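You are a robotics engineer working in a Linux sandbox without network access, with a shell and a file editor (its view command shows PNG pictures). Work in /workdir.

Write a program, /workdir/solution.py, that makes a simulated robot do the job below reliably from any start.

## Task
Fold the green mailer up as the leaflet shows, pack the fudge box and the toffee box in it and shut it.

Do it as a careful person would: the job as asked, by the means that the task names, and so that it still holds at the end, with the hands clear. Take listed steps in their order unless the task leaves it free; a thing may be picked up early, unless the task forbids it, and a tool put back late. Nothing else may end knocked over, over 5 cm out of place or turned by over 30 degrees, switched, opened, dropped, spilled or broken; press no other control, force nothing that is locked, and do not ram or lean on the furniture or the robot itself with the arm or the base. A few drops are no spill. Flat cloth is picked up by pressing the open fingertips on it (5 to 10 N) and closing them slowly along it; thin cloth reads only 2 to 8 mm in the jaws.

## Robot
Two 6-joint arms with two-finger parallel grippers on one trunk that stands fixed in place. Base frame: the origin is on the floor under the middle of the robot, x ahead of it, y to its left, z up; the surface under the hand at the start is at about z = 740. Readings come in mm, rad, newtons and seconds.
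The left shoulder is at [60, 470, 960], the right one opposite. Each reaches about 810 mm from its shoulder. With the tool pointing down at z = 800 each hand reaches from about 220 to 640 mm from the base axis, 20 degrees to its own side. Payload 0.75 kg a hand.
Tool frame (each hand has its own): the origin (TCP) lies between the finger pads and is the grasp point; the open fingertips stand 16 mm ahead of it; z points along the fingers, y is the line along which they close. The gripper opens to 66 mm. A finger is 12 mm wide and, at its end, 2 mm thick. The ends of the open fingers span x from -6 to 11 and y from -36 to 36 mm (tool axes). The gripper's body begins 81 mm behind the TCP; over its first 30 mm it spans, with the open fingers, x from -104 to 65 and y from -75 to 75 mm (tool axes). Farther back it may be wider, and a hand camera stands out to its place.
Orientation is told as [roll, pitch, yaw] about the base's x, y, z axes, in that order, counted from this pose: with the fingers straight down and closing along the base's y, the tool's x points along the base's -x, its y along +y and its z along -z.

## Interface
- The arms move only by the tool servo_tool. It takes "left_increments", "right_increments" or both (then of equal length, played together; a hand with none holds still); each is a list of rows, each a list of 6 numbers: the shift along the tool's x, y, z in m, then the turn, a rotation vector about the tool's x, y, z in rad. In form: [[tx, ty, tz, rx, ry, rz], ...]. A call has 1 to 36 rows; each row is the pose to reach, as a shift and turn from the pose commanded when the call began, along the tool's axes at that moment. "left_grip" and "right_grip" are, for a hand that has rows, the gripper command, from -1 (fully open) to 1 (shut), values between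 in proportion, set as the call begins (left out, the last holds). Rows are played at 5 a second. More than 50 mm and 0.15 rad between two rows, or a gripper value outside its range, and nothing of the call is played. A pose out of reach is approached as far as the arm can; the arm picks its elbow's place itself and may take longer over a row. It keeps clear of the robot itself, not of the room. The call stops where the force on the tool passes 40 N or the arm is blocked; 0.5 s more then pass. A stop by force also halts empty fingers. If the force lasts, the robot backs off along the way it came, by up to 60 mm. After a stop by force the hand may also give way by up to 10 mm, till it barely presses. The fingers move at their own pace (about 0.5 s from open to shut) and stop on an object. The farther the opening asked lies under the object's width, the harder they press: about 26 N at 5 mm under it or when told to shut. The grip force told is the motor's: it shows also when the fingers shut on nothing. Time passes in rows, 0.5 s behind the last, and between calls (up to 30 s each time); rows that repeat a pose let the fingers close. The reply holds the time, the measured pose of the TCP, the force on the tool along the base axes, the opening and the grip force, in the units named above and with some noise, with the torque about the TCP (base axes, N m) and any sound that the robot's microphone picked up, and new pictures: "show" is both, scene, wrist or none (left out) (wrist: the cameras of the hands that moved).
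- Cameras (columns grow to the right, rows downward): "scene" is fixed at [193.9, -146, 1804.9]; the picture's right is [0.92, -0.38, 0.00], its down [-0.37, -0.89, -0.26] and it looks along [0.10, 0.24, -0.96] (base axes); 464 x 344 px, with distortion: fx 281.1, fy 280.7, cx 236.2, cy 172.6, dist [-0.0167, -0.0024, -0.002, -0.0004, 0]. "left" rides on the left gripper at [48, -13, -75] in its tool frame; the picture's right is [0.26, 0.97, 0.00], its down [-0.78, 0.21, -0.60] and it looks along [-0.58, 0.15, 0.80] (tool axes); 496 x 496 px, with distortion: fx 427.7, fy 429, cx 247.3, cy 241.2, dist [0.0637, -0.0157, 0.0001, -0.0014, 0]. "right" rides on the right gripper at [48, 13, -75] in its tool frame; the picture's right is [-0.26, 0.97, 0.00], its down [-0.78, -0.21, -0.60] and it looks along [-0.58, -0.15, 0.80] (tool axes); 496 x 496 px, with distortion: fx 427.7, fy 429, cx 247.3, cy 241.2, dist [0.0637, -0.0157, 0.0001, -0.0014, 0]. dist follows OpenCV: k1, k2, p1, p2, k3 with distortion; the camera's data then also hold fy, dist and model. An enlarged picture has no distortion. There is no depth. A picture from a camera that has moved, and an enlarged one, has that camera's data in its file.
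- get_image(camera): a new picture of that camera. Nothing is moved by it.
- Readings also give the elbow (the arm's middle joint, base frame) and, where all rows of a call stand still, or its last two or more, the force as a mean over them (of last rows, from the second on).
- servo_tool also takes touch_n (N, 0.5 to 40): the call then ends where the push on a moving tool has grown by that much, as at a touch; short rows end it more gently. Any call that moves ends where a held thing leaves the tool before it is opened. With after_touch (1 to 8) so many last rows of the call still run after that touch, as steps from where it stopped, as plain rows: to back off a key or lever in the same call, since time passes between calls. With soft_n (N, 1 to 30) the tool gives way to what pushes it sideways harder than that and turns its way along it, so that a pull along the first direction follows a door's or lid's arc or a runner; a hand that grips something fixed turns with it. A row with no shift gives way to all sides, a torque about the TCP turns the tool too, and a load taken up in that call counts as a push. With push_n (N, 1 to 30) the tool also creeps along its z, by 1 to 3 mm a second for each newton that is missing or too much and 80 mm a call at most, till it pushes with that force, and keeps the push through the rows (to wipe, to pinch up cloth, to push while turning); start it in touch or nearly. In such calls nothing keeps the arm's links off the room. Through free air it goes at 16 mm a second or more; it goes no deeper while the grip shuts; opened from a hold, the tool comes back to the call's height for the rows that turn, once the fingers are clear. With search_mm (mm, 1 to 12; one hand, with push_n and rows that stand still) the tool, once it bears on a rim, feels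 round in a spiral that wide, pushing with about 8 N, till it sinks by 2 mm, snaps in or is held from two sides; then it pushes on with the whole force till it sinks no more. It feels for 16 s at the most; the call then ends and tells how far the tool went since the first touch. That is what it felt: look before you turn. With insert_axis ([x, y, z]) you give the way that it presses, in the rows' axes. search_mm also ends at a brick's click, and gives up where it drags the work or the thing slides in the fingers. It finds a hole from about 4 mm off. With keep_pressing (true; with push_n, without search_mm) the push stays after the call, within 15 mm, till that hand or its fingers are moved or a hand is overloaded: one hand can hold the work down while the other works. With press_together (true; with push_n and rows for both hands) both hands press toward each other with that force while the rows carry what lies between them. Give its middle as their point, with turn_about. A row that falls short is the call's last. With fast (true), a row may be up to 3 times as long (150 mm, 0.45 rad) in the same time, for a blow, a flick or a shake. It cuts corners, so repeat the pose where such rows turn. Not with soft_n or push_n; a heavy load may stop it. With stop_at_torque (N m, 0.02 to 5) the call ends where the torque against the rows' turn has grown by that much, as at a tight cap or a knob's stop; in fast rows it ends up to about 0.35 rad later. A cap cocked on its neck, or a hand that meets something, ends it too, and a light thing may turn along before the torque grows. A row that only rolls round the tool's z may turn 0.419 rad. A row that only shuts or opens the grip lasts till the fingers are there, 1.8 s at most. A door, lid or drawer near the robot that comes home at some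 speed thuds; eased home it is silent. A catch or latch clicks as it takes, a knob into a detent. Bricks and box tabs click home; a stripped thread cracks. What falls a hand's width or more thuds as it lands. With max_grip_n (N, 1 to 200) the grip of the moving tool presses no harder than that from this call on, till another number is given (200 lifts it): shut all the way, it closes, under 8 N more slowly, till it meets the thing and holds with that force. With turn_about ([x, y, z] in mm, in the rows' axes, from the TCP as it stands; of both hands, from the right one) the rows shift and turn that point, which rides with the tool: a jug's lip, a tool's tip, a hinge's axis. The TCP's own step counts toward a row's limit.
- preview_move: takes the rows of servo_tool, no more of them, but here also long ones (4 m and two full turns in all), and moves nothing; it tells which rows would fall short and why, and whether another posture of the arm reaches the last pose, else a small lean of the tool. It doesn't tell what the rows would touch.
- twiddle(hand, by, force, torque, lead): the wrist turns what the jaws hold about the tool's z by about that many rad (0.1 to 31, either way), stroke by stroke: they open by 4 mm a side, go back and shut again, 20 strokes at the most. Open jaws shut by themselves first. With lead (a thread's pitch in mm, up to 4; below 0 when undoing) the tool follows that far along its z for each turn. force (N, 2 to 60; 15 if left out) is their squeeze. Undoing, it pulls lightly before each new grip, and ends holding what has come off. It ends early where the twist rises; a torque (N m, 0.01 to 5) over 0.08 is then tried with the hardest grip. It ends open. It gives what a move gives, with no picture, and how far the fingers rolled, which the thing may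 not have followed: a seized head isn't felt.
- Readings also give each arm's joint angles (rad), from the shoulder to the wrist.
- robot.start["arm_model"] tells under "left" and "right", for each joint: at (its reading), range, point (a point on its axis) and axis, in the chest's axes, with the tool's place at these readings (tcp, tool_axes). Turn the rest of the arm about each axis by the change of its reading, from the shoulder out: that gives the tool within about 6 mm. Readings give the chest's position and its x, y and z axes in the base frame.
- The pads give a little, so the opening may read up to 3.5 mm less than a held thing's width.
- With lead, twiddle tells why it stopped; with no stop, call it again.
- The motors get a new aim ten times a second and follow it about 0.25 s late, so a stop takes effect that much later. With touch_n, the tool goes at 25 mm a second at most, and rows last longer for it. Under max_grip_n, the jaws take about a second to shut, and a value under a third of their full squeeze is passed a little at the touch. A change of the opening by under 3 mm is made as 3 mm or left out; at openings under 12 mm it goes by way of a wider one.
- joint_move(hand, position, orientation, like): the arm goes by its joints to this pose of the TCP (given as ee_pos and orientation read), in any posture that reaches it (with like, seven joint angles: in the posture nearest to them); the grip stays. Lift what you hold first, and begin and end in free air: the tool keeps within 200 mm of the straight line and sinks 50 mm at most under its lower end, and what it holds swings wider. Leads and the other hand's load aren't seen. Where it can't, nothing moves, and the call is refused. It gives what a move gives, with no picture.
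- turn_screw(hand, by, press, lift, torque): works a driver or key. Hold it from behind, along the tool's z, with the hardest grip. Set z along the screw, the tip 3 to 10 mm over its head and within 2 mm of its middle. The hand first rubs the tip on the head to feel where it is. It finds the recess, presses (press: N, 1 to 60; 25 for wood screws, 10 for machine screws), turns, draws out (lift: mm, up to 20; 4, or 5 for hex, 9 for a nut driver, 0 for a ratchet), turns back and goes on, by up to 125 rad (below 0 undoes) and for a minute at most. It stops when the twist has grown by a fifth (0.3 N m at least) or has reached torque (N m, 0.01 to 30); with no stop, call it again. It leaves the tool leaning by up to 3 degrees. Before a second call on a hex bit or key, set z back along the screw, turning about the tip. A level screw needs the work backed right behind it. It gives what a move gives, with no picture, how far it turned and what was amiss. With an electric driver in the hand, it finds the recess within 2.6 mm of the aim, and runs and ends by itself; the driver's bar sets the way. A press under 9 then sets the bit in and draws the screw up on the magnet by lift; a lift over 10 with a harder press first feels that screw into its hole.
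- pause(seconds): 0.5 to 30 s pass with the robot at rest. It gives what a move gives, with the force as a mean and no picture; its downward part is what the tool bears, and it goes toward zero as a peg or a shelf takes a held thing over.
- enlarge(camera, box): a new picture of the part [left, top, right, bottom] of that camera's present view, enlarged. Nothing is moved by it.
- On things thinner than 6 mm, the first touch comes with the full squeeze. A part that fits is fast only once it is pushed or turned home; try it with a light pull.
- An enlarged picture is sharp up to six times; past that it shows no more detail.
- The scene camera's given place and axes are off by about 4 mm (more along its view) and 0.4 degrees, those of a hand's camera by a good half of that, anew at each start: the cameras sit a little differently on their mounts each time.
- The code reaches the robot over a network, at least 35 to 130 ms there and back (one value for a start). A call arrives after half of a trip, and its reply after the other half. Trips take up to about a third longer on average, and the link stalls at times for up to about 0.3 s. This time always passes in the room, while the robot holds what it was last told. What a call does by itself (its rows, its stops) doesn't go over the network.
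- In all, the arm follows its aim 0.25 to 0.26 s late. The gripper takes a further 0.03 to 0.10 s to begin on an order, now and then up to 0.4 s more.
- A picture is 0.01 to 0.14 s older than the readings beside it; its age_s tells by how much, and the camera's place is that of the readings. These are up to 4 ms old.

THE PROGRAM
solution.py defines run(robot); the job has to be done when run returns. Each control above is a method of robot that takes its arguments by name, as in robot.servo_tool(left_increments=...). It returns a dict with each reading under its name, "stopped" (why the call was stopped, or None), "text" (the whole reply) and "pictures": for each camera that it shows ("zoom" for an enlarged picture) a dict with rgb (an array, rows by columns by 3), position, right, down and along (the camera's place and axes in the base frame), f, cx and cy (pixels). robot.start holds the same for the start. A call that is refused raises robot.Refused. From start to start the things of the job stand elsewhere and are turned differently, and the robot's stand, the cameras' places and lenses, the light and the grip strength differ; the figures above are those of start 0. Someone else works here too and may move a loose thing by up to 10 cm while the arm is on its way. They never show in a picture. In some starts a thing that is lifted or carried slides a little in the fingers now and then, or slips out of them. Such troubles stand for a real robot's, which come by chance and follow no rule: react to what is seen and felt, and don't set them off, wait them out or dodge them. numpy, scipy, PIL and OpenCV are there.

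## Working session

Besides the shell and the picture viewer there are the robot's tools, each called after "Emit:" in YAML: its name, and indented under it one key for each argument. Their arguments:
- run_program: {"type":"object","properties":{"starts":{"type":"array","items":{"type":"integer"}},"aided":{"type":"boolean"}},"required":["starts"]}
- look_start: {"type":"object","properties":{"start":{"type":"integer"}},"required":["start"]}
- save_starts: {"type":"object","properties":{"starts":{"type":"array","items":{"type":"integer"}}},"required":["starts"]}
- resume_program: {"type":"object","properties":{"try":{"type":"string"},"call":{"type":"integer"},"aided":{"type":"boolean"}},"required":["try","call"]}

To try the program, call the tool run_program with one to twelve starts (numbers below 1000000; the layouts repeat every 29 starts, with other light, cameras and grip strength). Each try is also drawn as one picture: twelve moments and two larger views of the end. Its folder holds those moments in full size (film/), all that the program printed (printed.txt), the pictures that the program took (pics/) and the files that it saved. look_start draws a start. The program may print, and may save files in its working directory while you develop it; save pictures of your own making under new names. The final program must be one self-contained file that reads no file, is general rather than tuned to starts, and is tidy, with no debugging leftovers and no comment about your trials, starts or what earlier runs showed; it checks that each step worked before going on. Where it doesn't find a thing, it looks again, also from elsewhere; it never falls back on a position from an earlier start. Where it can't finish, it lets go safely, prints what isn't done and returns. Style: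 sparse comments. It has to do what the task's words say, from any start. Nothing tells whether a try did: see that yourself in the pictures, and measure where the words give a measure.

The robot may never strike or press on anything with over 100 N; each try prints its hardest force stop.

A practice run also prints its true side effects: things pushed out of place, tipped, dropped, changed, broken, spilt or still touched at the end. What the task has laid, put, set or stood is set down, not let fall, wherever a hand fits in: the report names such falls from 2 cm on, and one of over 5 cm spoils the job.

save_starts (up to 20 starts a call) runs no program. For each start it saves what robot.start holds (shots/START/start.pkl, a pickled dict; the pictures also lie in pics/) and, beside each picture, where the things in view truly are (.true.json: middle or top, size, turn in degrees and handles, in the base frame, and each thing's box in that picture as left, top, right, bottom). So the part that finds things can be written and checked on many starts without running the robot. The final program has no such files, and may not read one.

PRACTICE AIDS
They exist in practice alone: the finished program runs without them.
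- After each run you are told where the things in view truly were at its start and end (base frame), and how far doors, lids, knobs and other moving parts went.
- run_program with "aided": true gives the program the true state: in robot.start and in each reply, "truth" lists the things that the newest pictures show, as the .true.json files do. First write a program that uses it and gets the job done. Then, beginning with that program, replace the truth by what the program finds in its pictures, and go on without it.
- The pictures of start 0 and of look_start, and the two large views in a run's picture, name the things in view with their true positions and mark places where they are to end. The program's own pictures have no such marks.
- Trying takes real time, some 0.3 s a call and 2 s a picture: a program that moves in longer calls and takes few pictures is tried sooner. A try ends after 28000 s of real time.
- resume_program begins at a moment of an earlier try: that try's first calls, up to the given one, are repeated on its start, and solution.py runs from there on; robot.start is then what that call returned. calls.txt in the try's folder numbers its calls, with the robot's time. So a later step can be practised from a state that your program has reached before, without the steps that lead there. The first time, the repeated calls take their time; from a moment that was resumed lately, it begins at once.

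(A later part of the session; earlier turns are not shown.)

```bash
cd /workdir; cat exp/g.py exp/k.py exp/cal0.py exp/flat0.py
```

```text
def side(b,arm,holder,u=-28,lean=12,stage=0):
    n=arm.name; seen=[f'{n} outer wall',f'{n} wall top',f'{n} inner wall']; cams=('scene',n)
    def see(tag): say(arm,tag,b.M); brief('',*seen,'back wall','front wall',cams=(n,))
    def ex(o,t,i): expect(**{f'{n} outer':o,f'{n} top':t,f'{n} inner':i})
    if stage<1:
        fl=Flap(['left top','left inner'],(-10,250.5),(0,1),0)
        swing(b,{arm:at([-10,230,70],hand(0,8,90))},grip=-1)
        raise_(b,arm,fl,42,8,3); refind(b,'P1',cams); mark(b)
    if stage<2:
        R0=hand(0,50,90)@ry(-5)
        def Z(v,z,g=66): return at([-12,v,z],R0,TIP+[0,g/2,0])
        def Q(a,r,g=66): return Z(TOP_V+r*cos(a)+1.3*sin(a),1.3+r*sin(a)-1.3*cos(a),g)
        def G(a,s,r=46): return on('left inner',-12,INNER_V+r,1.3,rx(-90)@DOWN@ry(-5),left_outer=a,left_top=s-15,left_inner=15)
        def F(a,s,f=7): return push(b,arm,G(a,s),[0,-f*cos(a),-f*sin(a)])
        go(b,{arm:[Z(275,30),Z(262,12)]}); go(b,{arm:[Z(256,3.5),Z(241,3.5)]},step=4)
        ex(0,25,15); go(b,{arm:[Q(8,64),Q(20,65),Q(32,63),Q(38,52)]},step=7); see('scoop')
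        go(b,{arm:Q(38,52,33)},grip=0,step=8); go(b,{arm:G(10,28)},grip=1,step=8,rest=2); see('gripped')
        for a,s,f in ((12,45,8),(14,62,8),(16,82,6),(18,108,3)):
            ex(a,s-15,15); b.move({arm:F(a,s,f)},step=8,turn=5); see(f'{a},{s}')
        ex(58,55,15); go(b,{arm:[G(30,95),G(45,82),G(58,70)]},step=12); see('raised')
        ex(28,45,15); go(b,{arm:[G(45,68),G(30,66)]},step=15); go(b,{arm:G(30,66)},grip=0,rest=2); go(b,{arm:G(30,66,100)}); refind(b,'free',cams); mark(b)
    def H(t): return hand(0,t,90)@ry(-lean)
    def S(z,g,out=0,t=0): return at([u,109.8+out,z],H(t),TIP+[0,g/2,0])
    def I(v,z,t): return at([u,v,z],H(t),TIP-[0,33,0])
    swing(b,{arm:[I(215,130,45),I(205,88,52)]},grip=-1)
    ex(45,90,0)
    for k in ((150,92,50),(117,92,45),(104,81,40),(101,70,35)): go(b,{arm:I(*k)},step=10,turn=4); see(str(k))
    TAP.pause(seconds=10)
    ex(90,90,0)
    go(b,{arm:[I(80,73,28),I(60,72,20),I(47,69,13),S(55,66,2)]},step=10,turn=4); see('t0')
    ex(90,90,90)
    for g,z,g1 in ((66,46,57),(57,35,47),(47,26,37),(37,19,30),(30,13,24)):
        go(b,{arm:S(z,g1)},grip=1-g/33,step=5)
        if b.reply['stopped']: return
    see('closed'); mark(b); go(b,{arm:S(11,14)},grip=1,rest=3); see('pinch')
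    for k in range(3):
        if arm.gap<10 and not DRY: break
        go(b,{arm:[S(11,arm.gap,0,10),S(11,9,0,10),S(11,9)]},turn=4,rest=1); see('wiggle')
    go(b,{arm:[at([u,105,14],H(0)),at([u,105,85],H(0))]},grip=.1); see('out')
    go(b,{arm:at([u,102.5,80],H(0))},grip=1,rest=1); T=at([u,102.5,72],H(0)); go(b,{arm:T},step=4); b.move({arm:push(b,arm,T,[0,0,-12])},step=5,rest=2); see('pressed')
    go(b,{arm:[T,at([u,110,100],H(0))]}); refind(b,'done',cams); mark(b)
def carry(b,arm,name,to):
    if DRY: c,y=([381,320],-11) if name[0]=='f' else ([325,-384],-127)
    else: x=things(TAP.get_image(camera='scene'))[name]; c,y=x['centre'],x['yaw']; log(x)
    y=wrap(y+90*arm.side*.5,180)-90*arm.side*.5
    def P(c,y,z): return at([c[0],c[1],TABLE+z],rz(y)@DOWN)
    b.move({arm:[P(c,y,110),P(c,y,35)]},grip=-1); b.move({arm:P(c,y,5)},step=10); b.move({arm:P(c,y,5)},grip=1,rest=5,max_grip_n=12); say(arm,'grip')
    b.move({arm:[P(c,y,40),P(to,to[2],40)]}); b.move({arm:P(to,to[2],4)},step=8); b.move({arm:P(to,to[2],4)},grip=-1,rest=2,max_grip_n=200); b.move({arm:P(to,to[2],90)})
def tuck(b,arm,lid=-22,upto=130,wait=10,phi=30,t0=0):
    n=arm.name
    def G(t,out=0): return on('tuck',TUCK_U+35,72,1.3,rz(-phi)@rx(-90)@DOWN@rz(180),back=89,lid=lid,tuck=t)@pose([0,0,-out])
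    swing(b,{arm:[at([20,230,190],hand(100,40,90)),G(t0,70)]},grip=-.3); go(b,{arm:G(t0)},step=15); go(b,{arm:G(t0)},grip=1,rest=3); say(arm,'grip',b.M)
    for t0,t1 in ((t0,upto/2),(upto/2,upto)):
        expect(tuck=t1); go(b,{arm:[G(t) for t in np.linspace(t0,t1,7)[1:]]},step=15); say(arm,'',b.M); brief('roll','lid','tuck flap','back wall',cams=('scene',n))
    if wait: TAP.pause(seconds=wait)
    r=(.64 if wait else .55)*(upto-10)
    expect(tuck=r); go(b,{arm:[G(t) for t in np.linspace(upto,r,5)[1:]]},step=15); go(b,{arm:G(r)},grip=0,rest=2); go(b,{arm:G(r,70)}); refind(b,'tuck',('scene',n)); mark(b)
def wing(b,arm,lid=-22,gap=19,d=54,r=48):
    n=arm.name; Rg=rz(-25)@rx(-90)@DOWN
    def Lf(give=0): return unfold({'back':89.5,'lid':lid+give})['lid']
    def P(th,r=r,give=0): return Lf(give)@at([LID_U+d,WING_V+r*cos(th)+1.3*sin(th),1.3+r*sin(th)-1.3*cos(th)],Rg,TIP-[0,33,0])
    def F(th,f=5): return push(b,arm,P(th,r,np.interp(th,[-10,20,60,90,120],[0,10,10,5,0])),Lf()[:3,:3]@[0,-sin(th),cos(th)]*np.interp(th,[-10,15],[0,f]))
    def see(tag): say(arm,tag,b.M); brief('','lid',f'{n} lid wing','tuck flap','back wall',cams=('scene',n))
    swing(b,{arm:P(-15,120)},grip=-1); go(b,{arm:[P(-20,75),P(-20)]},step=15)
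    for t0,t1 in ((-20,20),(20,55),(55,90),(90,125)):
        expect(**{f'{n} wing':t1}); b.move({arm:[F(t) for t in np.linspace(t0,t1,5)[1:]]},step=10); see(f'th{t1}')
    def C(g): return Lf()@at([LID_U+d,WING_V-40,-1],Rg,TIP+[0,g/2,0])
    expect(**{f'{n} wing':155})
    go(b,{arm:C(40)},grip=1-40/33,step=8); see('g40'); go(b,{arm:C(gap)},grip=1-gap/33,step=8,rest=1); see('pinch')
    expect(**{f'{n} wing':85})
    go(b,{arm:P(130)},grip=-1,step=8); go(b,{arm:[P(t) for t in (110,90,70)]+[P(50,70),P(20,120)]},step=15); refind(b,'wing',('scene',n)); mark(b)
def fetch(b,arm,name,z=7,off=0):
    if DRY: c,y=([378,475],0) if name[0]=='f' else ([325,-384],-127)
    else: x=things(TAP.get_image(camera='scene'))[name]; c,y=x['centre'],x['yaw']
    y=arm.side*(wrap(y*arm.side+60,180)-60)
    def P(z): return at([c[0],c[1],TABLE+z],rz(y)@DOWN,TIP+[-off,0,0])
    b.move({arm:[P(130),P(40)]},grip=-1); b.move({arm:P(z)},step=10); b.move({arm:P(z)},grip=1,rest=5,max_grip_n=12); say(arm,'grip')
    log('force',b.reply[arm.name+'_gripper_force'])
    if not b.move({arm:P(125)}):
        b.move({arm:P(125)},grip=-1); fetch(b,arm,name,z,off)
def pack(b,first,second):
    H=hand(-90)
    def see(arm,tag): say(arm,tag,b.M); T=things(TAP.get_image(camera='scene')); T.update(things(TAP.get_image(camera=arm.name))); log(*[(n,f1(apply(inv(b.M),T[n]['centre'])),T[n]['yaw'],T[n].get('tilt')) for n in ('','toffee box','fudge box') if n in T])
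    a=first; fetch(b,a,'toffee box'); Hp=hand(-90,18,180)
    def E(u,z,v=32): return at([u,v,z],Hp,TIP+[0,-24,7])
    go(b,{a:[at([-40,220,125],H),E(-40,110),E(-20,90),E(0,50),E(10,22)]},step=20); go(b,{a:E(12,1.5)},step=6,rest=1); see(a,'down')
    go(b,{a:E(10,2.5)},grip=1-57/33,rest=2,max_grip_n=200); see(a,'open'); go(b,{a:E(0,30)},step=10); see(a,'placed')
    go(b,{a:[E(-20,90),E(-45,110),at([-60,240,130],H)]}); refind(b,'',('scene',)); mark(b)
    a=second; fetch(b,a,'fudge box',off=8); Hq=hand(-90,3,0)
    def Q(u,z): return at([u,33,z],Hq)
    go(b,{a:[at([-40,220,125],H),at([-40,33,120],H),at([-30,33,95],H),Q(-24,45)]},step=20); go(b,{a:[Q(-21,28),Q(-16,9)]},step=5,rest=1); see(a,'down')
    go(b,{a:Q(-14,9)},grip=1-59/33,rest=2,max_grip_n=200); go(b,{a:Q(-16,36)},step=10); see(a,'placed')
    go(b,{a:[at([-40,33,120],H),at([-60,240,130],H)]}); refind(b,'',('scene',)); mark(b)
def shut(b,arm,holder,lid=-21,vc=58):
    n=arm.name
    def Rh(nrm,phi): return ry(-nrm)@rx(phi-90)@rz(-90)@DOWN
    LL=[-21,0,15,35,45,55,70]
    def B(l,rb,nrm,g,phi=44): return at(apply(unfold({'back':90.5,'lid':l})['lid'],[TUCK_U-rb,vc,0]),Rh(nrm,phi),TIP+[0,g/2,0])
    def K(l): return keyed(l,LL,[(14,-50,30,76),(28,-46,36,76),(42,-41,44,76),(62,-21,44,104),(62,-10.5,44,108),(62,.5,44,113),(62,15.5,44,113)])
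    def V(l,g): rb,nrm,phi,t=K(l); return B(l,rb,nrm,g,phi)
    def see(tag): say(arm,tag,b.M); brief('','lid','tuck flap','back wall','front wall','left lid wing','right lid wing',cams=('scene',n))
    def Fo(l):
        t=K(l)[3]; fa=7*min(1,(t-76)/30); fb=np.interp(l,[-21,0,35],[1,4.5,6.5]); a=l+t-90; return [fa*sin(a)-fb*cos(l),0,-fa*cos(a)-fb*sin(l)-np.interp(l,[-21,0,25,40],[0,3,3,0])]
    def leg(l0,l1,g):
        expect(lid=l1,tuck=K(l1)[3]); k=max(2,int(abs(l1-l0)/6))
        b.move({arm:[push(b,arm,V(l,g),Fo(l)) for l in np.linspace(l0,l1,k+1)[1:]]},grip=1-g/33,step=8,turn=5); see(f'{l1} want {f1(apply(V(l1,g),TIP))}')
    G=at([-38,105,53],hand(-180,24,180))
    swing(b,{holder:G@pose([0,0,-70]),arm:V(lid,66)@pose([0,0,-90])},grip=-1); go(b,{holder:G},grip=0,step=15); go(b,{holder:G},grip=1,rest=3); b.move({holder:push(b,holder,G,[0,0,-6])}); say(holder,'holds',b.M)
    go(b,{arm:[V(lid,66)@pose([0,3,-15])]}); go(b,{arm:V(lid,66)@pose([0,3,0])},step=5); see('on')
    leg(lid,0,66); leg(0,14,66)
    go(b,{holder:G},grip=.2,rest=2); go(b,{holder:[pose([-20,0,35])@G,pose([-30,130,60])@G]}); see('free'); mark(b)
    leg(14,25,66); leg(25,35,66); leg(35,45,62); leg(45,55,59); leg(55,62,59); leg(62,70,59); mark(b)
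    b.move({arm:push(b,arm,B(71,58,5,59),[-2,0,-7])},step=6,turn=5); see('turned')
    for l,rb in ((74,54),(81,52),(90,52),(93,52)):
        expect(lid=min(l,90),tuck=100); b.move({arm:push(b,arm,B(l,rb,0,66),[0,0,-9])},grip=-1,step=6,turn=5); see(f'B{l}')
    go(b,{arm:[B(90,52,0,66),pose([0,0,80])@B(90,52,0,66)]},step=8); refind(b,'released',('scene',n)); mark(b)
def tuck_in(b,arm,l0,t0,vc=50,ra=38,rb=48):
    n=arm.name
    def Rh(nrm,phi=42): return ry(-nrm)@rx(phi-90)@rz(90)@DOWN
    def gap(t): return np.sqrt(ra*ra+rb*rb+2*ra*rb*cos(t))
    def B(l,nrm,g,r=rb): return at(apply(unfold({'back':90.5,'lid':l})['lid'],[TUCK_U-r,vc,0]),Rh(nrm),TIP-[0,g/2,0])
    def V(l,t): return B(l,l-90+np.degrees(np.arcsin(ra*sin(t)/gap(t))),gap(t))
    def see(tag): say(arm,tag,b.M); brief('','lid','tuck flap','back wall','front wall','left lid wing','right lid wing',cams=('scene',n))
    def Fo(l,t): fa=6*min(1,(t-t0)/30); fb=5*min(1,(l-l0)/12); a=l+t-90; return [fa*sin(a)-fb*cos(l),0,-fa*cos(a)-fb*sin(l)]
    def leg(la,ta,lb,tb):
        expect(lid=lb,tuck=tb); b.move({arm:[push(b,arm,V(l,t),Fo(l,t)) for l,t in zip(np.linspace(la,lb,4)[1:],np.linspace(ta,tb,4)[1:])]},grip=1-min(66,gap(tb)+1)/33,step=6,turn=4); see(f'{lb},{tb} want {f1(apply(V(lb,tb),TIP))}')
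    swing(b,{arm:V(l0,t0)@pose([0,0,-80])},grip=-1); go(b,{arm:V(l0,t0)@pose([0,0,-15])}); go(b,{arm:V(l0,t0)},step=5); see('on')
    leg(l0,t0,l0+6,98); leg(l0+6,98,54,112); leg(54,112,62,112); leg(62,112,69,112); mark(b)
    b.move({arm:push(b,arm,B(70,8,gap(112)),[-2,0,-6])},step=6,turn=5); see('turned')
    for l,nrm in ((73,3),(81,0),(90,0),(93,0)):
        expect(lid=min(l,90),tuck=100); b.move({arm:push(b,arm,B(l,nrm,66),[0,0,-9])},grip=-1,step=6,turn=5); see(f'B{l}')
    mark(b); go(b,{arm:[B(90,0,66),pose([0,0,90])@B(90,0,66)]},step=8); refind(b,'released',('scene',n)); mark(b)
exec_flat=1
def calibrate0(b,M):
    V=[]
    for p,R in (([0,150,110],DOWN),([90,200,90],rz(50)@DOWN),([20,170,100],rx(-40)@DOWN),([120,140,120],rz(-60)@rx(-10)@DOWN),([-20,190,100],rz(15)@rx(-35)@ry(20)@DOWN),([160,130,130],ry(-15)@DOWN)):
        T=pose(p,R); S=np.diag([1,-1,1,1.])
        b.move({b.left:M@T,b.right:M@S@T@S},step=40,turn=8,rest=1,show='wrist')
        for i,a in enumerate(b.arms):
            pic=b.reply['pictures'][a.name]; V.append((i,a.joints,inv(a.reading)@camT(pic),edge_rays(pic,250)))
    sig=np.r_[10,10,3,[1,1,1,2,2,4,2,2,2,.3,.3,.3]*2]
    def res(z,sc):
        I=inv(M@pose([z[0],z[1],0],rz(z[2]))); out=[z/sig*sc*.7]
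        for i,q,X,e in V:
            y=z[3+12*i:15+12*i]
            out.append(flat_res(I@b.arms[i].fk(q+np.radians(y[:6]))@X@pose(y[6:9],rot(np.radians(y[9:]))),e,sc))
        return np.concatenate(out)
    z=np.zeros(27)
    for sc in (15,6,2,1): o=least_squares(res,z,args=(sc,),max_nfev=25,x_scale=sig); z=o.x
    log('cal',f1(z[:3]),f1(z[3:15]),f1(z[15:]),round(np.median(np.abs(o.fun)),2))
    for i,a in enumerate(b.arms):
        y=z[3+12*i:15+12*i]; a.offsets=np.radians(y[:6]); a.mount=pose(y[6:9],rot(np.radians(y[9:]))); a.goal=a.pose
    return M@pose([z[0],z[1],0],rz(z[2]))
HALF=[(327.3,0),(327.3,72),(325.8,79.7),(321.4,86.1),(315,90.5),(307.3,92),(265.1,92),(265.1,97.5),(257.9,97.5),(236.9,156.4),(192.5,156.4),(177.8,147),(163.6,136.4),(153,126.7),(144.5,116.6),(139.4,106.7),(137.4,97.5),(135,97.5),(135,105.3),(133,105.3),(130.6,142),(117.2,166.9),(73.2,166.9),(69.6,163.4),(69.6,105.3),(67.3,105.3),(67.8,112),(67.8,177.6),(63.7,177.6),(60.7,250.5),(-60.7,250.5),(-63.7,177.6),(-67.8,177.6),(-67.8,112),(-67.3,105.3),(-69.6,105.3),(-69.6,163.4),(-73.2,166.9),(-117.2,166.9),(-130.6,142),(-133,105.3),(-135.3,105.3),(-135.3,11),(-127.5,7.8),(-124.3,0)]
def blank_sdf(k=2):
    m=np.zeros((700*k,700*k),np.uint8)
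    def fill(P,c): cv2.fillPoly(m,[np.round(((np.array(P)+[250,350])[:,::-1]*k)*16).astype(np.int32)],c,shift=4)
    fill(HALF+[(u,-v) for u,v in HALF[::-1]],1)
    for a in (1,-1):
        for b in (1,-1): fill([(21.4*a,99.4*b),(48.4*a,99.4*b),(48.4*a,103.6*b),(21.4*a,103.6*b)],0)
    d=cv2.distanceTransform(1-m,cv2.DIST_L2,0)-cv2.distanceTransform(m,cv2.DIST_L2,0)
    return (d-0.5*np.sign(d)+0.5)/k
def rays(p,uv):
    uv=np.asarray(uv,float).reshape(-1,2)
    K=np.array([[p['f'],0,p['cx']],[0,p.get('fy',p['f']),p['cy']],[0,0,1]])
    xy=cv2.undistortPoints(uv[:,None],K,np.asarray(p.get('dist',np.zeros(5)),float))[:,0]
    return np.c_[xy,np.ones(len(xy))]
def camT(p):
    U,_,V=np.linalg.svd(np.stack([p['right'],p['down'],p['along']],1)); return pose(p['position'],U@V)
from scipy.ndimage import map_coordinates
from scipy.optimize import least_squares
SDF=blank_sdf()
def edge_rays(p,most=500):
    im=cv2.GaussianBlur(p['rgb'],(0,0),0.8).astype(float); s=im.sum(2)+20
    g=(im[...,1]-im[...,0])/s; G=(g>0.04).astype(np.uint8)
    wood=((im[...,0]-im[...,2])/s>0.05)&(g<0)
    e=(G>0)&(cv2.erode(G,np.ones((3,3)))==0)&(cv2.dilate(wood.astype(np.uint8),np.ones((5,5)))>0)
    y,x=np.nonzero(e); k=max(1,len(x)//most)
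    return rays(p,np.c_[x,y][::k])
def flat_res(C,r,sc):
    d=r@C[:3,:3].T; P=C[:3,3]+d*((2.2-C[2,3])/d[:,2])[:,None]
    f=map_coordinates(SDF,[(P[:,0]+250)*2,(P[:,1]+350)*2],order=1,mode='nearest')+0.3
    return np.sign(f)*np.sqrt(np.log1p((f/sc)**2))*sc
```

```bash
cd /workdir; for f in x7 x8 x9 x11 x12 x14 x19 x20 x21 x22 x23; do echo "--- $f"; cat exp/$f.py; done; echo; echo --- 048; tail -22 runs/048_start16/solution.py
```

```text
--- x7
def w(tag,pt):
    T=things(TAP.get_image(camera='left'))
    p=apply(inv(B.M)@B.left.pose,pt)
    log(tag,'wing',T.get('left lid wing',{}).get('now'),'tip',f1(p),'F',np.round(B.left.force).tolist())
def refind(b):
    T=things(TAP.get_image(camera='scene')); Fl={'left lid wing':(202,122),'right lid wing':(202,-122)}
    P=[];Q=[]
    for n,x in T.items():
        if n in REF and 'pivot' in x and abs(x['now'])<2: P.append(REF[n]); Q.append(x['pivot'][:2])
    P,Q=np.array(P),np.array(Q); a,c=P-P.mean(0),Q-Q.mean(0)
    y=np.degrees(np.arctan2((a[:,0]*c[:,1]-a[:,1]*c[:,0]).sum(),(a*c).sum())); t=Q.mean(0)-rz(y)[:2,:2]@P.mean(0)
    b.M=on_table(*t,y)
REF={'front wall':(-66.5,0),'back wall':(66.5,0),'lid':(135.6,0),'tuck flap':(265.1,0)}
for s,n in ((1,'left'),(-1,'right')): REF.update({n+' outer wall':(0,108.3*s),n+' wall top':(0,177.4*s),n+' inner wall':(0,184.2*s),n+' front ear':(-101.3*1,105*s),n+' back ear':(101.3,105*s)})
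def run(robot):
    global B
    B=b=Motion(tap(robot)); L,R=b.arms; resume(b)
    M0=b.M; refind(b); log('check',f1((inv(M0)@b.M)[:2,3]),f1(yaw_of(inv(M0)@b.M)))
    go(b,{L:at([212,190,50],DOWN)})
    hold(b,R,205,60,hand(-30,20,110),20)
    for rep in range(3):
      for name,t,gap,f,pre in (('A',8,66,8,0),('B',8,66,0,11),('C',22,0,10,0),('D',22,0,0,12)):
        pt=TIP+[0,33 if gap else -2,0]; z0=(2 if gap else 4)*sin(t)-.7
        Q=lambda v,z:at([212,v,z],hand(0,t),pt)
        P=lambda z:push(b,L,Q(156.4-pre-z*z/120,z0+z),[0,-f,0])
        go(b,{L:[Q(168,20),Q(165,7)]},grip=1-gap/33)
        go(b,{L:[Q(162,z0),Q(156,z0)]},step=3); a=f1(apply(inv(b.M)@L.pose,pt))
        b.move({L:P(0)},step=4); c=f1(apply(inv(b.M)@L.pose,pt))
        b.move({L:[P(3),P(7),P(12)]},step=5); w(f'{name} {a} {c}',pt)
        go(b,{L:Q(172,15)},step=8); refind(b)
    log('moved',f1((inv(M0)@b.M)[:2,3]),f1(yaw_of(inv(M0)@b.M)))
--- x8
def run(robot):
    b=Motion(tap(robot)); L,R=b.arms; resume(b)
    go(b,{L:at([212,190,50],DOWN)})
    hold(b,R,205,60,hand(-30,20,110),18)
    C=pose([212,WING_V,0])
    lift(b,L,C,60,24); refind(b,'free',('scene','left'))
    lift(b,L,C,60,70,force=4,start=8); refind(b,'free',('scene','left'))
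    mark(b,'wing')
    unhold(b,R); hold(b,R,-10,30,hand(-90,15,90))
    def W(bb,e,r=30,phi=0): return on('left wing',212,WING_V+r,1.3,rz(-phi)@rx(-90)@DOWN,back=bb,left_wing=e)
    expect(left_wing=30)
    go(b,{L:W(1,35,70)},grip=-0.2); b.settle(L)
    go(b,{L:W(1,35)}); say(L,'',b.M); tr('astride',('scene','left'))
    go(b,{L:W(1,35)},grip=1,rest=4); say(L,'',b.M); tr('gripped',('scene','left'))
    for bb in (10,20,40,60,80,100):
        e=np.interp(bb,[0,40],[35,0]); expect(back=bb,left_wing=e)
        go(b,{L:W(bb,e)},step=12); say(L,'',b.M); tr(f'b={bb}'); mark(b)
--- x9
def run(robot):
    b=Motion(tap(robot)); L,R=b.arms; resume(b)
    spot=[-50,75,CARD]; R1,R2=hand(-70,15,20),hand(-70,36,178)
    unhold(b,R); hold(b,R,*spot[:2],R1,12)
    def W(bb,r=30):
        e=np.interp(bb,[0,50],[40,0])
        return on('left wing',215,WING_V+r,1.3,rz(-18)@rx(-90)@rz(180)@DOWN,back=bb,left_wing=e)
    expect(left_wing=32)
    go(b,{L:[at([212,200,90],hand(90,20)),at([212,200,90],hand(170,30))]},grip=-0.2)
    go(b,{L:pose([0,0,0])@W(1)@pose([0,0,-45])}); b.settle(L)
    go(b,{L:W(1)}); say(L,'',b.M)
    go(b,{L:W(1)},grip=1,rest=4); say(L,'',b.M); tr('gripped',('scene','left'))
    expect(back=65,left_wing=0)
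    go(b,{L:[W(x) for x in range(5,70,6)]},step=20); say(L,'',b.M); refind(b,'b65')
    M0,M1=b.M,on_table(410,0,0); pl,pr=[],[]
    for s in np.linspace(0,1,9)[1:]:
        b.M=blend(M0,M1,s); pl.append(own(b,L,W(65))); pr.append(push(b,R,blend(at(spot,R1),at(spot,R2),s),[5*(s<1),0,-10]))
    expect(M=M1)
    b.move({L:pl,R:pr},step=20); say(L,'',b.M); say(R,'',b.M); refind(b,'dragged'); mark(b)
    for bb in (95,122):
        expect(back=bb)
        go(b,{L:[W(x) for x in np.linspace(bb-24,bb,4)]},step=20); say(L,'',b.M); tr(f'b={bb}')
    b.move({R:[R.pose,R.pose@pose([0,0,-15])]}); go(b,{R:[at([-90,130,40],R2),at([-90,230,60],hand(-60,20,150))]}); refind(b,'free'); mark(b)
    for bb in (137,152):
        expect(back=bb)
        go(b,{L:[W(x) for x in np.linspace(bb-10,bb,2)]},step=20); say(L,'',b.M); tr(f'b={bb}')
    TAP.pause(seconds=15); tr('held')
    expect(back=85)
    go(b,{L:[W(x) for x in np.linspace(145,85,8)]},step=20); say(L,'',b.M); tr(f'b=85')
    go(b,{L:W(85)},grip=-.3,rest=2); go(b,{L:W(85)@pose([0,0,-50])}); refind(b,'released'); mark(b)
--- x11
def run(robot):
    b=Motion(tap(robot)); L,R=b.arms; resume(b); expect(back=80)
    HA,HB=hand(-166,28,68),hand(-147,22,116)
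    go(b,{L:[at([20,230,170],hand(120,40)),at([-60,150,110],hand(90,10)),at([-150,30,60],rz(90)@hand(0,8),PAD)],R:[at([-60,200,100],hand(-100,20,120)),at([-14,70,60],HA)]},grip=-1)
    hold(b,R,-14,48,HA,16)
    C=pose([FRONT_U,28,0],rz(90))
    lift(b,L,C,69,31,10,4); refind(b,'free',('scene','left')); mark(b)
    lift(b,L,C,69,90,6,4,start=8); refind(b,'free',('scene','left')); mark(b)
    expect(front=44)
    unhold(b,R); hold(b,R,38,76,HB,16); mark(b)
    def Q(a,r,dz=0): return C@at([0,r*cos(a),r*sin(a)+dz],hand(0,np.interp(a,[70,160],[8,22])),PAD)
    go(b,{L:[Q(35,85,-8),Q(40,74,-8)]})
    def A(a):
        f=np.interp(a,[45,70,110,150],[3,4,4,0]); g=np.interp(a,[45,60,150],[0,4,8])
        T=Q(a,69,-8) if a<=90 else Q(a,61)
        return push(b,L,T,C[:3,:3]@[0,-f*cos(a)-g*sin(a),-f*sin(a)+g*cos(a)])
    for aa in ((46,54,62,70),(80,90,100),(110,120,130),(140,150,156)):
        expect(front=aa[-1]); b.move({L:[A(a) for a in aa]},step=8); say(L,'arc',b.M,PAD); tr('arc',('scene','left'))
    TAP.pause(seconds=15); tr('held',('scene','left'))
    expect(front=85)
    go(b,{L:[Q(a,61) for a in (150,135,120,105,90,75)]+[Q(70,90,10)]},step=15); refind(b,'free',('scene','left')); mark(b)
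--- x12
def run(robot):
    b=Motion(tap(robot)); L,R=b.arms; resume(b); expect(back=80,front=44)
    C=pose([FRONT_U,28,0],rz(90))
    def Q(a,r,dz=0): return C@at([0,r*cos(a),r*sin(a)+dz],hand(0,np.interp(a,[70,160],[8,22])),PAD)
    go(b,{L:[Q(35,85,-8),Q(40,74,-8)]})
    def A(a):
        f=np.interp(a,[45,70,110,150],[3,4,4,0]); g=np.interp(a,[45,60,150],[0,4,8])
        T=Q(a,69,-8) if a<=90 else Q(a,61)
        return push(b,L,T,C[:3,:3]@[0,-f*cos(a)-g*sin(a),-f*sin(a)+g*cos(a)])
    expect(front=138); b.move({L:[A(a) for a in (46,54,62,70,80,90,100,110,120,130,138)]},step=8); say(L,'arc',b.M,PAD); tr('arc',('scene','left'))
    TAP.pause(seconds=15); tr('held',('scene','left'))
    expect(front=85)
    go(b,{L:[Q(a,61) for a in (135,120,105,90,75)]+[Q(70,90,10),Q(70,110,50)]},step=15); refind(b,'free',('scene','left')); mark(b)
    SIDE=at([-60,240,130],hand(-165,25,90))
    unhold(b,R); go(b,{R:at([0,50,50],HC)}); swing(b,{L:[at([-80,240,130],hand(90,10)),SIDE]})
    for A_,H in ((L,R),(R,L)):
        swing(b,{H:at([0,55,110],HC)})
        hold(b,H,0,36,HC,14)
        ear(b,A_,'back',81,150,12)
        ear(b,A_,'front',84,150,12 if H is R else 0)
        unhold(b,H,90); swing(b,{H:SIDE}); mark(b)
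--- x14
def run(robot):
    b=Motion(tap(robot)); L,R=b.arms; resume(b); expect(back=81,front=84)
    unhold(b,R); go(b,{R:at([0,50,50],HC)}); swing(b,{L:[at([-80,240,130],hand(90,10)),SIDE]})
    for A_,H in ((L,R),(R,L)):
        if H is L: swing(b,{H:[at([-30,200,140],hand(-150,14,123)),at([0,55,120],HC)]})
        hold(b,H,0,47,HC,16)
        back_ear(b,A_,81)
        front_ear(b,A_,84)
        if H is R: unhold(b,H,90); swing(b,{H:[at([-30,200,130],hand(-150,14,123)),SIDE]})
        mark(b)
--- x19
def run(robot):
    b=Motion(tap(robot)); L,R=b.arms; resume(b); expect(back=89,front=89,lid=-22,left_back_ear=89,left_front_ear=89,right_back_ear=89,right_front_ear=89,right_top=80,right_inner=100,right_outer=90,left_top=80,left_inner=100,left_outer=90)
    tuck(b,L); wing(b,L)
--- x20
def run(robot):
    b=Motion(tap(robot)); L,R=b.arms; resume(b); expect(back=89,front=89,lid=-21,left_back_ear=89,left_front_ear=89,right_back_ear=89,right_front_ear=89,right_top=80,right_inner=100,right_outer=90,left_top=80,left_inner=100,left_outer=90,tuck=76,left_wing=84)
    unhold(b,R,50); go(b,{R:[at([-30,46,100],HE),at([-40,240,130],HE)]})
    swing(b,{L:[at([-40,200,130],HE),at([-30,30,100],HE)]},grip=1); hold(b,L,-10,30,HE,16)
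    wing(b,R,lid=-21)
    unhold(b,L,50); go(b,{L:[at([-30,30,100],HE),at([-40,240,130],HE)]})
    swing(b,{R:at([-40,260,130],HE)}); mark(b)
    pack(b,R,L)
--- x21
def run(robot):
    b=Motion(tap(robot)); L,R=b.arms; resume(b); expect(back=89,front=89,lid=-21,left_back_ear=89,left_front_ear=89,right_back_ear=89,right_front_ear=89,right_top=80,right_inner=100,right_outer=90,left_top=80,left_inner=100,left_outer=90,tuck=76,left_wing=84,right_wing=84)

    shut(b,L,R)
--- x22
def run(robot):
    b=Motion(tap(robot)); L,R=b.arms; resume(b); expect(back=90,front=89,lid=38,left_back_ear=89,left_front_ear=89,right_back_ear=89,right_front_ear=89,right_top=80,right_inner=100,right_outer=90,left_top=80,left_inner=100,left_outer=90,tuck=84,left_wing=88,right_wing=88)
    b.move({L:pose([0,60,50])@L.goal}); T=refind(b)
    tuck_in(b,L,*((38,84) if DRY else (T['lid']['now'],T['tuck flap']['now'])))
--- x23
def run(robot):
    b=Motion(tap(robot)); L,R=b.arms; resume(b); arm=L
    def see(tag): brief(tag,'lid','tuck flap','back wall','front wall',cams=('scene','left'))
    def B(l,nrm,g,r=48): return at(apply(unfold({'back':90.5,'lid':l})['lid'],[TUCK_U-r,50,0]),ry(-nrm)@rx(42-90)@rz(90)@DOWN,TIP-[0,g/2,0])
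    b.move({arm:push(b,arm,B(70,8,48),[-2,0,-6])},step=6,turn=5)
    go(b,{arm:B(76,0,66)},grip=-1,step=6,turn=5)
    for l in (81,84,87,89,92):
        go(b,{arm:B(l,0,66)},step=5,rest=1); see(f'at{l}'); go(b,{arm:B(l-7,0,66)},step=5,rest=3); see('  up')
    b.move({L:pose([0,60,90])@L.goal})
    for k in range(3): TAP.pause(seconds=30); see('wait')

--- 048
    G=[66,57,47,37,27,17,9]; Z=[55,46,35,27,22,20,20]
    for k in range(6):
        go(b,{arm:S(Z[k+1],G[k+1])},grip=1-G[k]/33,step=5)
        if b.reply['stopped']: break
    see('closed'); go(b,{arm:S(20,9)},grip=1,rest=3); see('pinch')
    go(b,{arm:[at([u,105,20],H(0)),at([u,105,85],H(0))]},grip=.1); see('out')
    go(b,{arm:at([u,102.5,80],H(0))},grip=1,rest=1); T=at([u,102.5,72],H(0)); go(b,{arm:T},step=4); b.move({arm:push(b,arm,T,[0,0,-12])},step=5,rest=2); see('pressed')
    go(b,{arm:[T,at([u,110,100],H(0))]}); refind(b,'done',cams); mark(b)
def run(robot):
    b=Motion(tap(robot)); L,R=b.arms; resume(b); expect(back=87,front=87,left_back_ear=86,left_front_ear=87,right_back_ear=89,right_front_ear=89,right_top=80,right_inner=100,right_outer=90)
    def P(l,n=0): return on('lid',LID_U+95,70,CARD+n,np.eye(3),back=87,lid=l)[:3,3]+TIP*0
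    def T(l,n=0): return at(apply(unfold({'back':87,'lid':l})['lid'],[LID_U+95,75,CARD+n]),hand(0,45,150))
    go(b,{R:[at([-10,120,150],hand(0,20,150)),T(0,20)]},grip=1)
    for l in (-15,-35,-55):
        expect(lid=l); go(b,{R:[T(l+10),T(l)]},step=12); say(R,'',b.M); tr(f'l{l}',('scene','right'))
    expect(lid=-25); go(b,{R:[T(-30),T(0),at([-10,120,150],hand(0,20,150))]}); refind(b,'free',('scene','right')); mark(b)
    go(b,{R:at([-30,200,140],hand(0,10,90))})
    unhold(b,L,130); swing(b,{L:[at([-30,200,160],hand(90,6,140)),at([-35,240,130],hand(0,8,90))]})
    swing(b,{R:[at([-30,200,140],HE),at([-10,50,110],HE)]},grip=1)
    hold(b,R,-5,46,HE,16); refind(b); mark(b)
    side(b,L,R)
STATE= b'\x80\x04\x95\xa2\n\x00\x00\x00\x00\x00\x00}\x94(\x8c\x01n\x94M\x17\x01\x8c\x02st\x94}\x94\x8c\x01M\x94\x8c\x16numpy._core.multiarray\x94\x8c\x0c_reconstruct\x94\x93\x94\x8c\x05numpy\x94\x8c\x07ndarray\x94\x93\x94K\x00\x85\x94C\x01b\x94\x87\x94R\x94(K\x01K\x04K\x04\x86\x94h\x08\x8c\x05dtype\x94\x93\x94\x8c\x02f8\x94\x89\x88\x87\x94R\x94(K\x03\x8c\x01<\x94NNNJ\xff\xff\xff\xffJ\xff\xff\xff\xffK\x00t\x94b\x89C\x80\xa7\xc7^\x02\xeb\xfa\xef?Zld\xd7%\x08\xa2?\x00\x00\x00\x00\x00\x00\x00\x00\xfaF-\x13S\x06y@Zld\xd7%\x08\xa2\xbf\xa7\xc7^\x02\xeb\xfa\xef?\x00\x00\x00\x00\x00\x00\x00\x00\x00\np\xa7\xdd\x05\x19@\x00\x00\x00\x00\x00\x00\x00\x00\x00\x00\x00\x00\x00\x00\x00\x00\x00\x00\x00\x00\x00\x00\xf0?\x00\x00\x00\x00\x00 \x87@\x00\x00\x00\x00\x00\x00\x00\x00\x00\x00\x00\x00\x00\x00\x00\x00\x00\x00\x00\x00\x00\x00\x00\x00\x00\x00\x00\x00\x00\x00\xf0?\x94t\x94bs\x8c\x04arms\x94]\x94(}\x94(\x8c\x04name\x94\x8c\x04left\x94\x8c\x04side\x94K\x01\x8c\x08shoulder\x94h\x07h\nK\x00\x85\x94h\x0c\x87\x94R\x94(K\x01K\x03\x85\x94h\x11\x8c\x02f8\x94\x89\x88\x87\x94R\x94(K\x03h\x15NNNJ\xff\xff\xff\xffJ\xff\xff\xff\xffK\x00t\x94b\x89C\x18\x00\x00\x00\x00\x00\x00N@\x00\x00\x00\x00\x00`}@\x00\x00\x00\x00\x00\x00\x8e@\x94t\x94b\x8c\x07offsets\x94h\x07h\nK\x00\x85\x94h\x0c\x87\x94R\x94(K\x01K\x06\x85\x94h&\x89C0t\xb7\n\x13s\x85h?\x7fxM_\xf7NH\xbfn\xe2\xde\xc8\xaa\xdbl?9\xe3J\xce\xb0\xfe\x8b\xbf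 \xb5\xa7\xd8W\x1b}\xbf\xe7\xe6<\x84d$\x91?\x94t\x94b\x8c\x05mount\x94h\x07h\nK\x00\x85\x94h\x0c\x87\x94R\x94(K\x01K\x04K\x04\x86\x94h&\x89C\x80^\xe0\x818\xff\xff\xef?p!2\xd0\xa9\x1e:\xbf8~\x93\x90S\x0cI\xbfm1\x87y\x0b\xf3\xa0\xbf\xb0\xd6\x89\x83\x19\x0f:?D\xfd]J\xfe\xff\xef?AW4\xb8 \xe1S\xbf\x83\xcd\x0f=\x04\xa2\xe2\xbf\xc2\x00\xcd\xb7`\x10I?\x19\xa6\xeb\xde\xd9\xdfS?\xfb\xdc\xf4\xd7\xfd\xff\xef?\xafK"\xae\x1c\x8d\xdd?\x00\x00\x00\x00\x00\x00\x00\x00\x00\x00\x00\x00\x00\x00\x00\x00\x00\x00\x00\x00\x00\x00\x00\x00\x00\x00\x00\x00\x00\x00\xf0?\x94t\x94b\x8c\x05trend\x94h\x07h\nK\x00\x85\x94h\x0c\x87\x94R\x94(K\x01K\x06\x85\x94h\x11\x8c\x02f8\x94\x89\x88\x87\x94R\x94(K\x03h\x15NNNJ\xff\xff\xff\xffJ\xff\xff\xff\xffK\x00t\x94b\x89C0\x00\x00\x00\x00\x00\x00\xf0?\x00\x00\x00\x00\x00\x00\xf0?\x00\x00\x00\x00\x00\x00\xf0?\x00\x00\x00\x00\x00\x00\xf0\xbf\x00\x00\x00\x00\x00\x00\xf0?\x00\x00\x00\x00\x00\x00\xf0?\x94t\x94b\x8c\x04grip\x94K\x01\x8c\x07reading\x94h\x07h\nK\x00\x85\x94h\x0c\x87\x94R\x94(K\x01K\x04K\x04\x86\x94h\x11\x8c\x02f8\x94\x89\x88\x87\x94R\x94(K\x03h\x15NNNJ\xff\xff\xff\xffJ\xff\xff\xff\xffK\x00t\x94b\x89C\x80\x9c\xe1\xf8\xe5\xf4\xc2\xa5\xbf\x10U\x00.\xe0\xe5\xef\xbf\xb2?\x91\xaa$J\xb1?\x00\x00\x00\x00\x00\xb0x@\xb6yA\x16\x02\xe8\xef\xbf\x88T\xed\xe6\x1bw\xa3?}\x8e\x19s\xdc\xfc\xb0\xbfffffffK@\xf0\xf6{\x12\xb8F\xb0?p\x89\x1c*\x05\xf6\xb1\xbfV\xf2\xcb\x9b2\xdb\xef\xbf\x9a\x99\x99\x99\x99\xb5\x87@\x00\x00\x00\x00\x00\x00\x00\x00\x00\x00\x00\x00\x00\x00\x00\x00\x00\x00\x00\x00\x00\x00\x00\x00\x00\x00\x00\x00\x00\x00\xf0?\x94t\x94b\x8c\x06joints\x94h\x07h\nK\x00\x85\x94h\x0c\x87\x94R\x94(K\x01K\x06\x85\x94hK\x89C01)s3\x0e\xad\xec?\x024\xce+\xdb\x8e\xea?\xe0#.Z\x93\xeb\xf4?\x1b&i\xa9\xf1I\x8d\xbf\x90\x97\x90\xb2\x08\x1f\xed?/\xf5\x1a\xbbzz\x03@\x94t\x94b\x8c\x03gap\x94G\x00\x00\x00\x00\x00\x00\x00\x00\x8c\x05force\x94h\x07h\nK\x00\x85\x94h\x0c\x87\x94R\x94(K\x01K\x03\x85\x94hK\x89C\x18333333\xe3\xbf\x00\x00\x00\x00\x00\x00\x00\xc0\x00\x00\x00\x00\x00\x803@\x94t\x94b\x8c\x07command\x94h\x07h\nK\x00\x85\x94h\x0c\x87\x94R\x94(K\x01K\x04K\x04\x86\x94h?\x89C\x80\x83\x91\x9ek\xdb\x05\xa4\xbf\xc0\xa1\x92"\xe3\xf6\xef\xbf\xca\x1dL\x1f\xce\xfa\x9a?T\x9e\xd28\x86\xfaw@\xdf~z\xf6\xca\xf8\xef\xbf\xca\xcdkQ\x19\xcf\xa3?1\xf0Z\x95\x85\x92\x90\xbf\xc9P9\n\x1e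;Q@6-\xbe\x15*\x05\x8f?\xfc.\x14K\xa4\x9a\x9b\xbfp\xe1z6\x15\xfc\xef\xbf\x142\xd5\x1f\xae\xd5\x86@\x00\x00\x00\x00\x00\x00\x00\x00\x00\x00\x00\x00\x00\x00\x00\x00\x00\x00\x00\x00\x00\x00\x00\x00\x00\x00\x00\x00\x00\x00\xf0?\x94t\x94b\x8c\x04goal\x94h\x07h\nK\x00\x85\x94h\x0c\x87\x94R\x94(K\x01K\x04K\x04\x86\x94h?\x89C\x80\t\xb5\xd1]\x1d\xb9\xa0\xbfpj\x06n(\xf2\xef\xbf\xac<"NF\x9b\xa8?\x9aQ\x1a\x8d\x9aIx@#%L\x8a$\xf8\xef\xbf\x9c\xaa\xc6U\xde\xf4\x9f?*\xbb:\x18\xe8s\x9f\xbf\xe8\xed\xc3\xa5bFP@\xae\xdd\x07\xaf!\xdd\x9d?\x88N\x8f\xcd\xba\x18\xa9\xbf\x0f\xa6z\x04\xaa\xf2\xef\xbf\xbc-1~<\x0b\x87@\x00\x00\x00\x00\x00\x00\x00\x00\x00\x00\x00\x00\x00\x00\x00\x00\x00\x00\x00\x00\x00\x00\x00\x00\x00\x00\x00\x00\x00\x00\xf0?\x94t\x94b\x8c\x08expected\x94h\x07h\nK\x00\x85\x94h\x0c\x87\x94R\x94(K\x01K\x06\x85\x94h?\x89C03=\x19\x0e\x18\x94\xec?\xc2L\xe3X\xf1\x88\xeb?\x0c\xd8\x87\x81\xdb6\xf5?\xba\xce\x1d(J\xd5\x84\xbf\xc5\xde\x0f\x15\x15\xfb\xec?L\xc5\x06\xc3\\u\x03@\x94t\x94bu}\x94(h\x1c\x8c\x05right\x94h\x1eJ\xff\xff\xff\xffh\x1fh\x07h\nK\x00\x85\x94h\x0c\x87\x94R\x94(K\x01K\x03\x85\x94h&\x89C\x18\x00\x00\x00\x00\x00\x00N@\x00\x00\x00\x00\x00`}\xc0\x00\x00\x00\x00\x00\x00\x8e@\x94t\x94bh*h\x07h\nK\x00\x85\x94h\x0c\x87\x94R\x94(K\x01K\x06\x85\x94h&\x89C0u\xdf>\xdf\xb2\x81y?(!\xbf\x9cv$/\xbf7a\x934\xa1\x05<?@?xo\xe9\xb4|?\xe6h\xb4\xc2I\x96\x8b\xbf\x9f\xa5/\xd5&\x19\xa7?\x94t\x94bh1h\x07h\nK\x00\x85\x94h\x0c\x87\x94R\x94(K\x01K\x04K\x04\x86\x94h&\x89C\x80\x17\xb2\xd9-\xdd\xff\xef?\xdd5\xab\xdb.\x0ck\xbf\xdf\xe9\x88\xe9^Xs\xbf]3\x05\xeb\xa7\xb3t\xbf=\xa9\xa7\xdf\xee\xecj?\xabo\xab4\xea\xff\xef?\xd5\t[\xe7\x9c\xe1i\xbfO3c\x02\xf2\xa5\xe8\xbf\x1f\xeb\x10\xd8Acs?\x05b(\xab\xf2\xc0i?\xa2\xac\xc6$\xde\xff\xef?\xfa\xd0\x06\x93\x1d\x82\xcb\xbf\x00\x00\x00\x00\x00\x00\x00\x00\x00\x00\x00\x00\x00\x00\x00\x00\x00\x00\x00\x00\x00\x00\x00\x00\x00\x00\x00\x00\x00\x00\xf0?\x94t\x94bh8h\x07h\nK\x00\x85\x94h\x0c\x87\x94R\x94(K\x01K\x06\x85\x94hK\x89C0\x00\x00\x00\x00\x00\x00\xf0?\x00\x00\x00\x00\x00\x00\xf0\xbf\x00\x00\x00\x00\x00\x00\xf0\xbf\x00\x00\x00\x00\x00\x00\xf0?\x00\x00\x00\x00\x00\x00\xf0?\x00\x00\x00\x00\x00\x00\xf0\xbf\x94t\x94bhCK\x01hDh\x07h\nK\x00\x85\x94h\x0c\x87\x94R\x94(K\x01K\x04K\x04\x86\x94hK\x89C\x80K8s0\xd4K\xef\xbf\\1#j\x9b\xf7p\xbf$\x8f\xe4\xbc9\xb1\xca?\x9a\x99\x99\x99\x99\x81x@\xaa\xed\xee9_6\x9b?\xe7\x92\x8b\x1b\\\xa7\xef?\x85BC\xc4\xd7w\xc2?\xcd\xcc\xcc\xcc\xccl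Y\xc0~\xcd\tN\xdfz\xca\xbf\x1a\r{ws\xc5\xc2?[\xa5G\x83<\xf4\xee\xbfffffff\x8a@\x00\x00\x00\x00\x00\x00\x00\x00\x00\x00\x00\x00\x00\x00\x00\x00\x00\x00\x00\x00\x00\x00\x00\x00\x00\x00\x00\x00\x00\x00\xf0?\x94t\x94bhOh\x07h\nK\x00\x85\x94h\x0c\x87\x94R\x94(K\x01K\x06\x85\x94hK\x89C0\xb4\xc2\xa1\xa2P\x9e\xeb?\xb3\x01Y\r\xf3\x14\xdf?\xaf\x1bJ\x85\xeeU\xfa?\xdag9\xd0i\xf6\xb7\xbfI\xae\xaa\xbf\xd1q\xe8?\xfap\x04O\x17\xe4\xed?\x94t\x94bhVG\x00\x00\x00\x00\x00\x00\x00\x00hWh\x07h\nK\x00\x85\x94h\x0c\x87\x94R\x94(K\x01K\x03\x85\x94hK\x89C\x18\x9a\x99\x99\x99\x99\x99\xd9\xbf\x9a\x99\x99\x99\x99\x99\xd9\xbf333333\x0f\xc0\x94t\x94bh^h\x07h\nK\x00\x85\x94h\x0c\x87\x94R\x94(K\x01K\x04K\x04\x86\x94hK\x89C\x80t\xd7\xd4\x17,\'\xef\xbf\xfe6\x05\x7f\xbc\x91\x89\xbf\xbd\xe0J?\x006\xcd?\xef\xf7\xea\x8aA\x91x@>\xf7\x9c\xe2^\x86\x9c?\xc6\x85\xe0\xa1\xaf\x81\xef?J\xb3+\xbd\xf8\x1a\xc6?\xe6p-\xb9o\xa5X\xc0O\x0cj<Y\t\xcd\xbf\xf1\x90\xa4\x93\x7fU\xc6?\xbfZF@Z\xa9\xee\xbf\xf1`\\o\x8c\xe4\x8a@\x00\x00\x00\x00\x00\x00\x00\x00\x00\x00\x00\x00\x00\x00\x00\x00\x00\x00\x00\x00\x00\x00\x00\x00\x00\x00\x00\x00\x00\x00\xf0?\x94t\x94bheh\x07h\nK\x00\x85\x94h\x0c\x87\x94R\x94(K\x01K\x04K\x04\x86\x94h\x14\x89C\x80G\xf8{\x17\x99=\xef\xbf\xea\xd1#\xa6\x04\xc2\xa1?io3!\xa4\\\xcb?w\xa2\x00\x99R]x@I\xbc\x01I?\x0e\xb2?w#\xb5R\x8a~\xef?5\xc7L\xda^\xca\xc4?]\rV\x8dc\xadX\xc0\x06\x92$\x08Y5\xca\xbf\x89s\x0b~\x1a:\xc6?_h+\xf9?\xd3\xee\xbf\x0fq=\x00\xc2m\x8a@\x00\x00\x00\x00\x00\x00\x00\x00\x00\x00\x00\x00\x00\x00\x00\x00\x00\x00\x00\x00\x00\x00\x00\x00\x00\x00\x00\x00\x00\x00\xf0?\x94t\x94bhlh\x07h\nK\x00\x85\x94h\x0c\x87\x94R\x94(K\x01K\x06\x85\x94hK\x89C0\xd2\t\xf9A\x84\x93\xeb?\xd37\xe9\xf7\xb2\x9d\xde?C\x06\xbd\xd8b\x88\xfa?\xc4u\xee\xecl\xd9\xb7\xbf|\x10{\xb2\xdc#\xe8?(\xd8<\xdc\x82\xd4\xed?\x94t\x94bueu.'
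```

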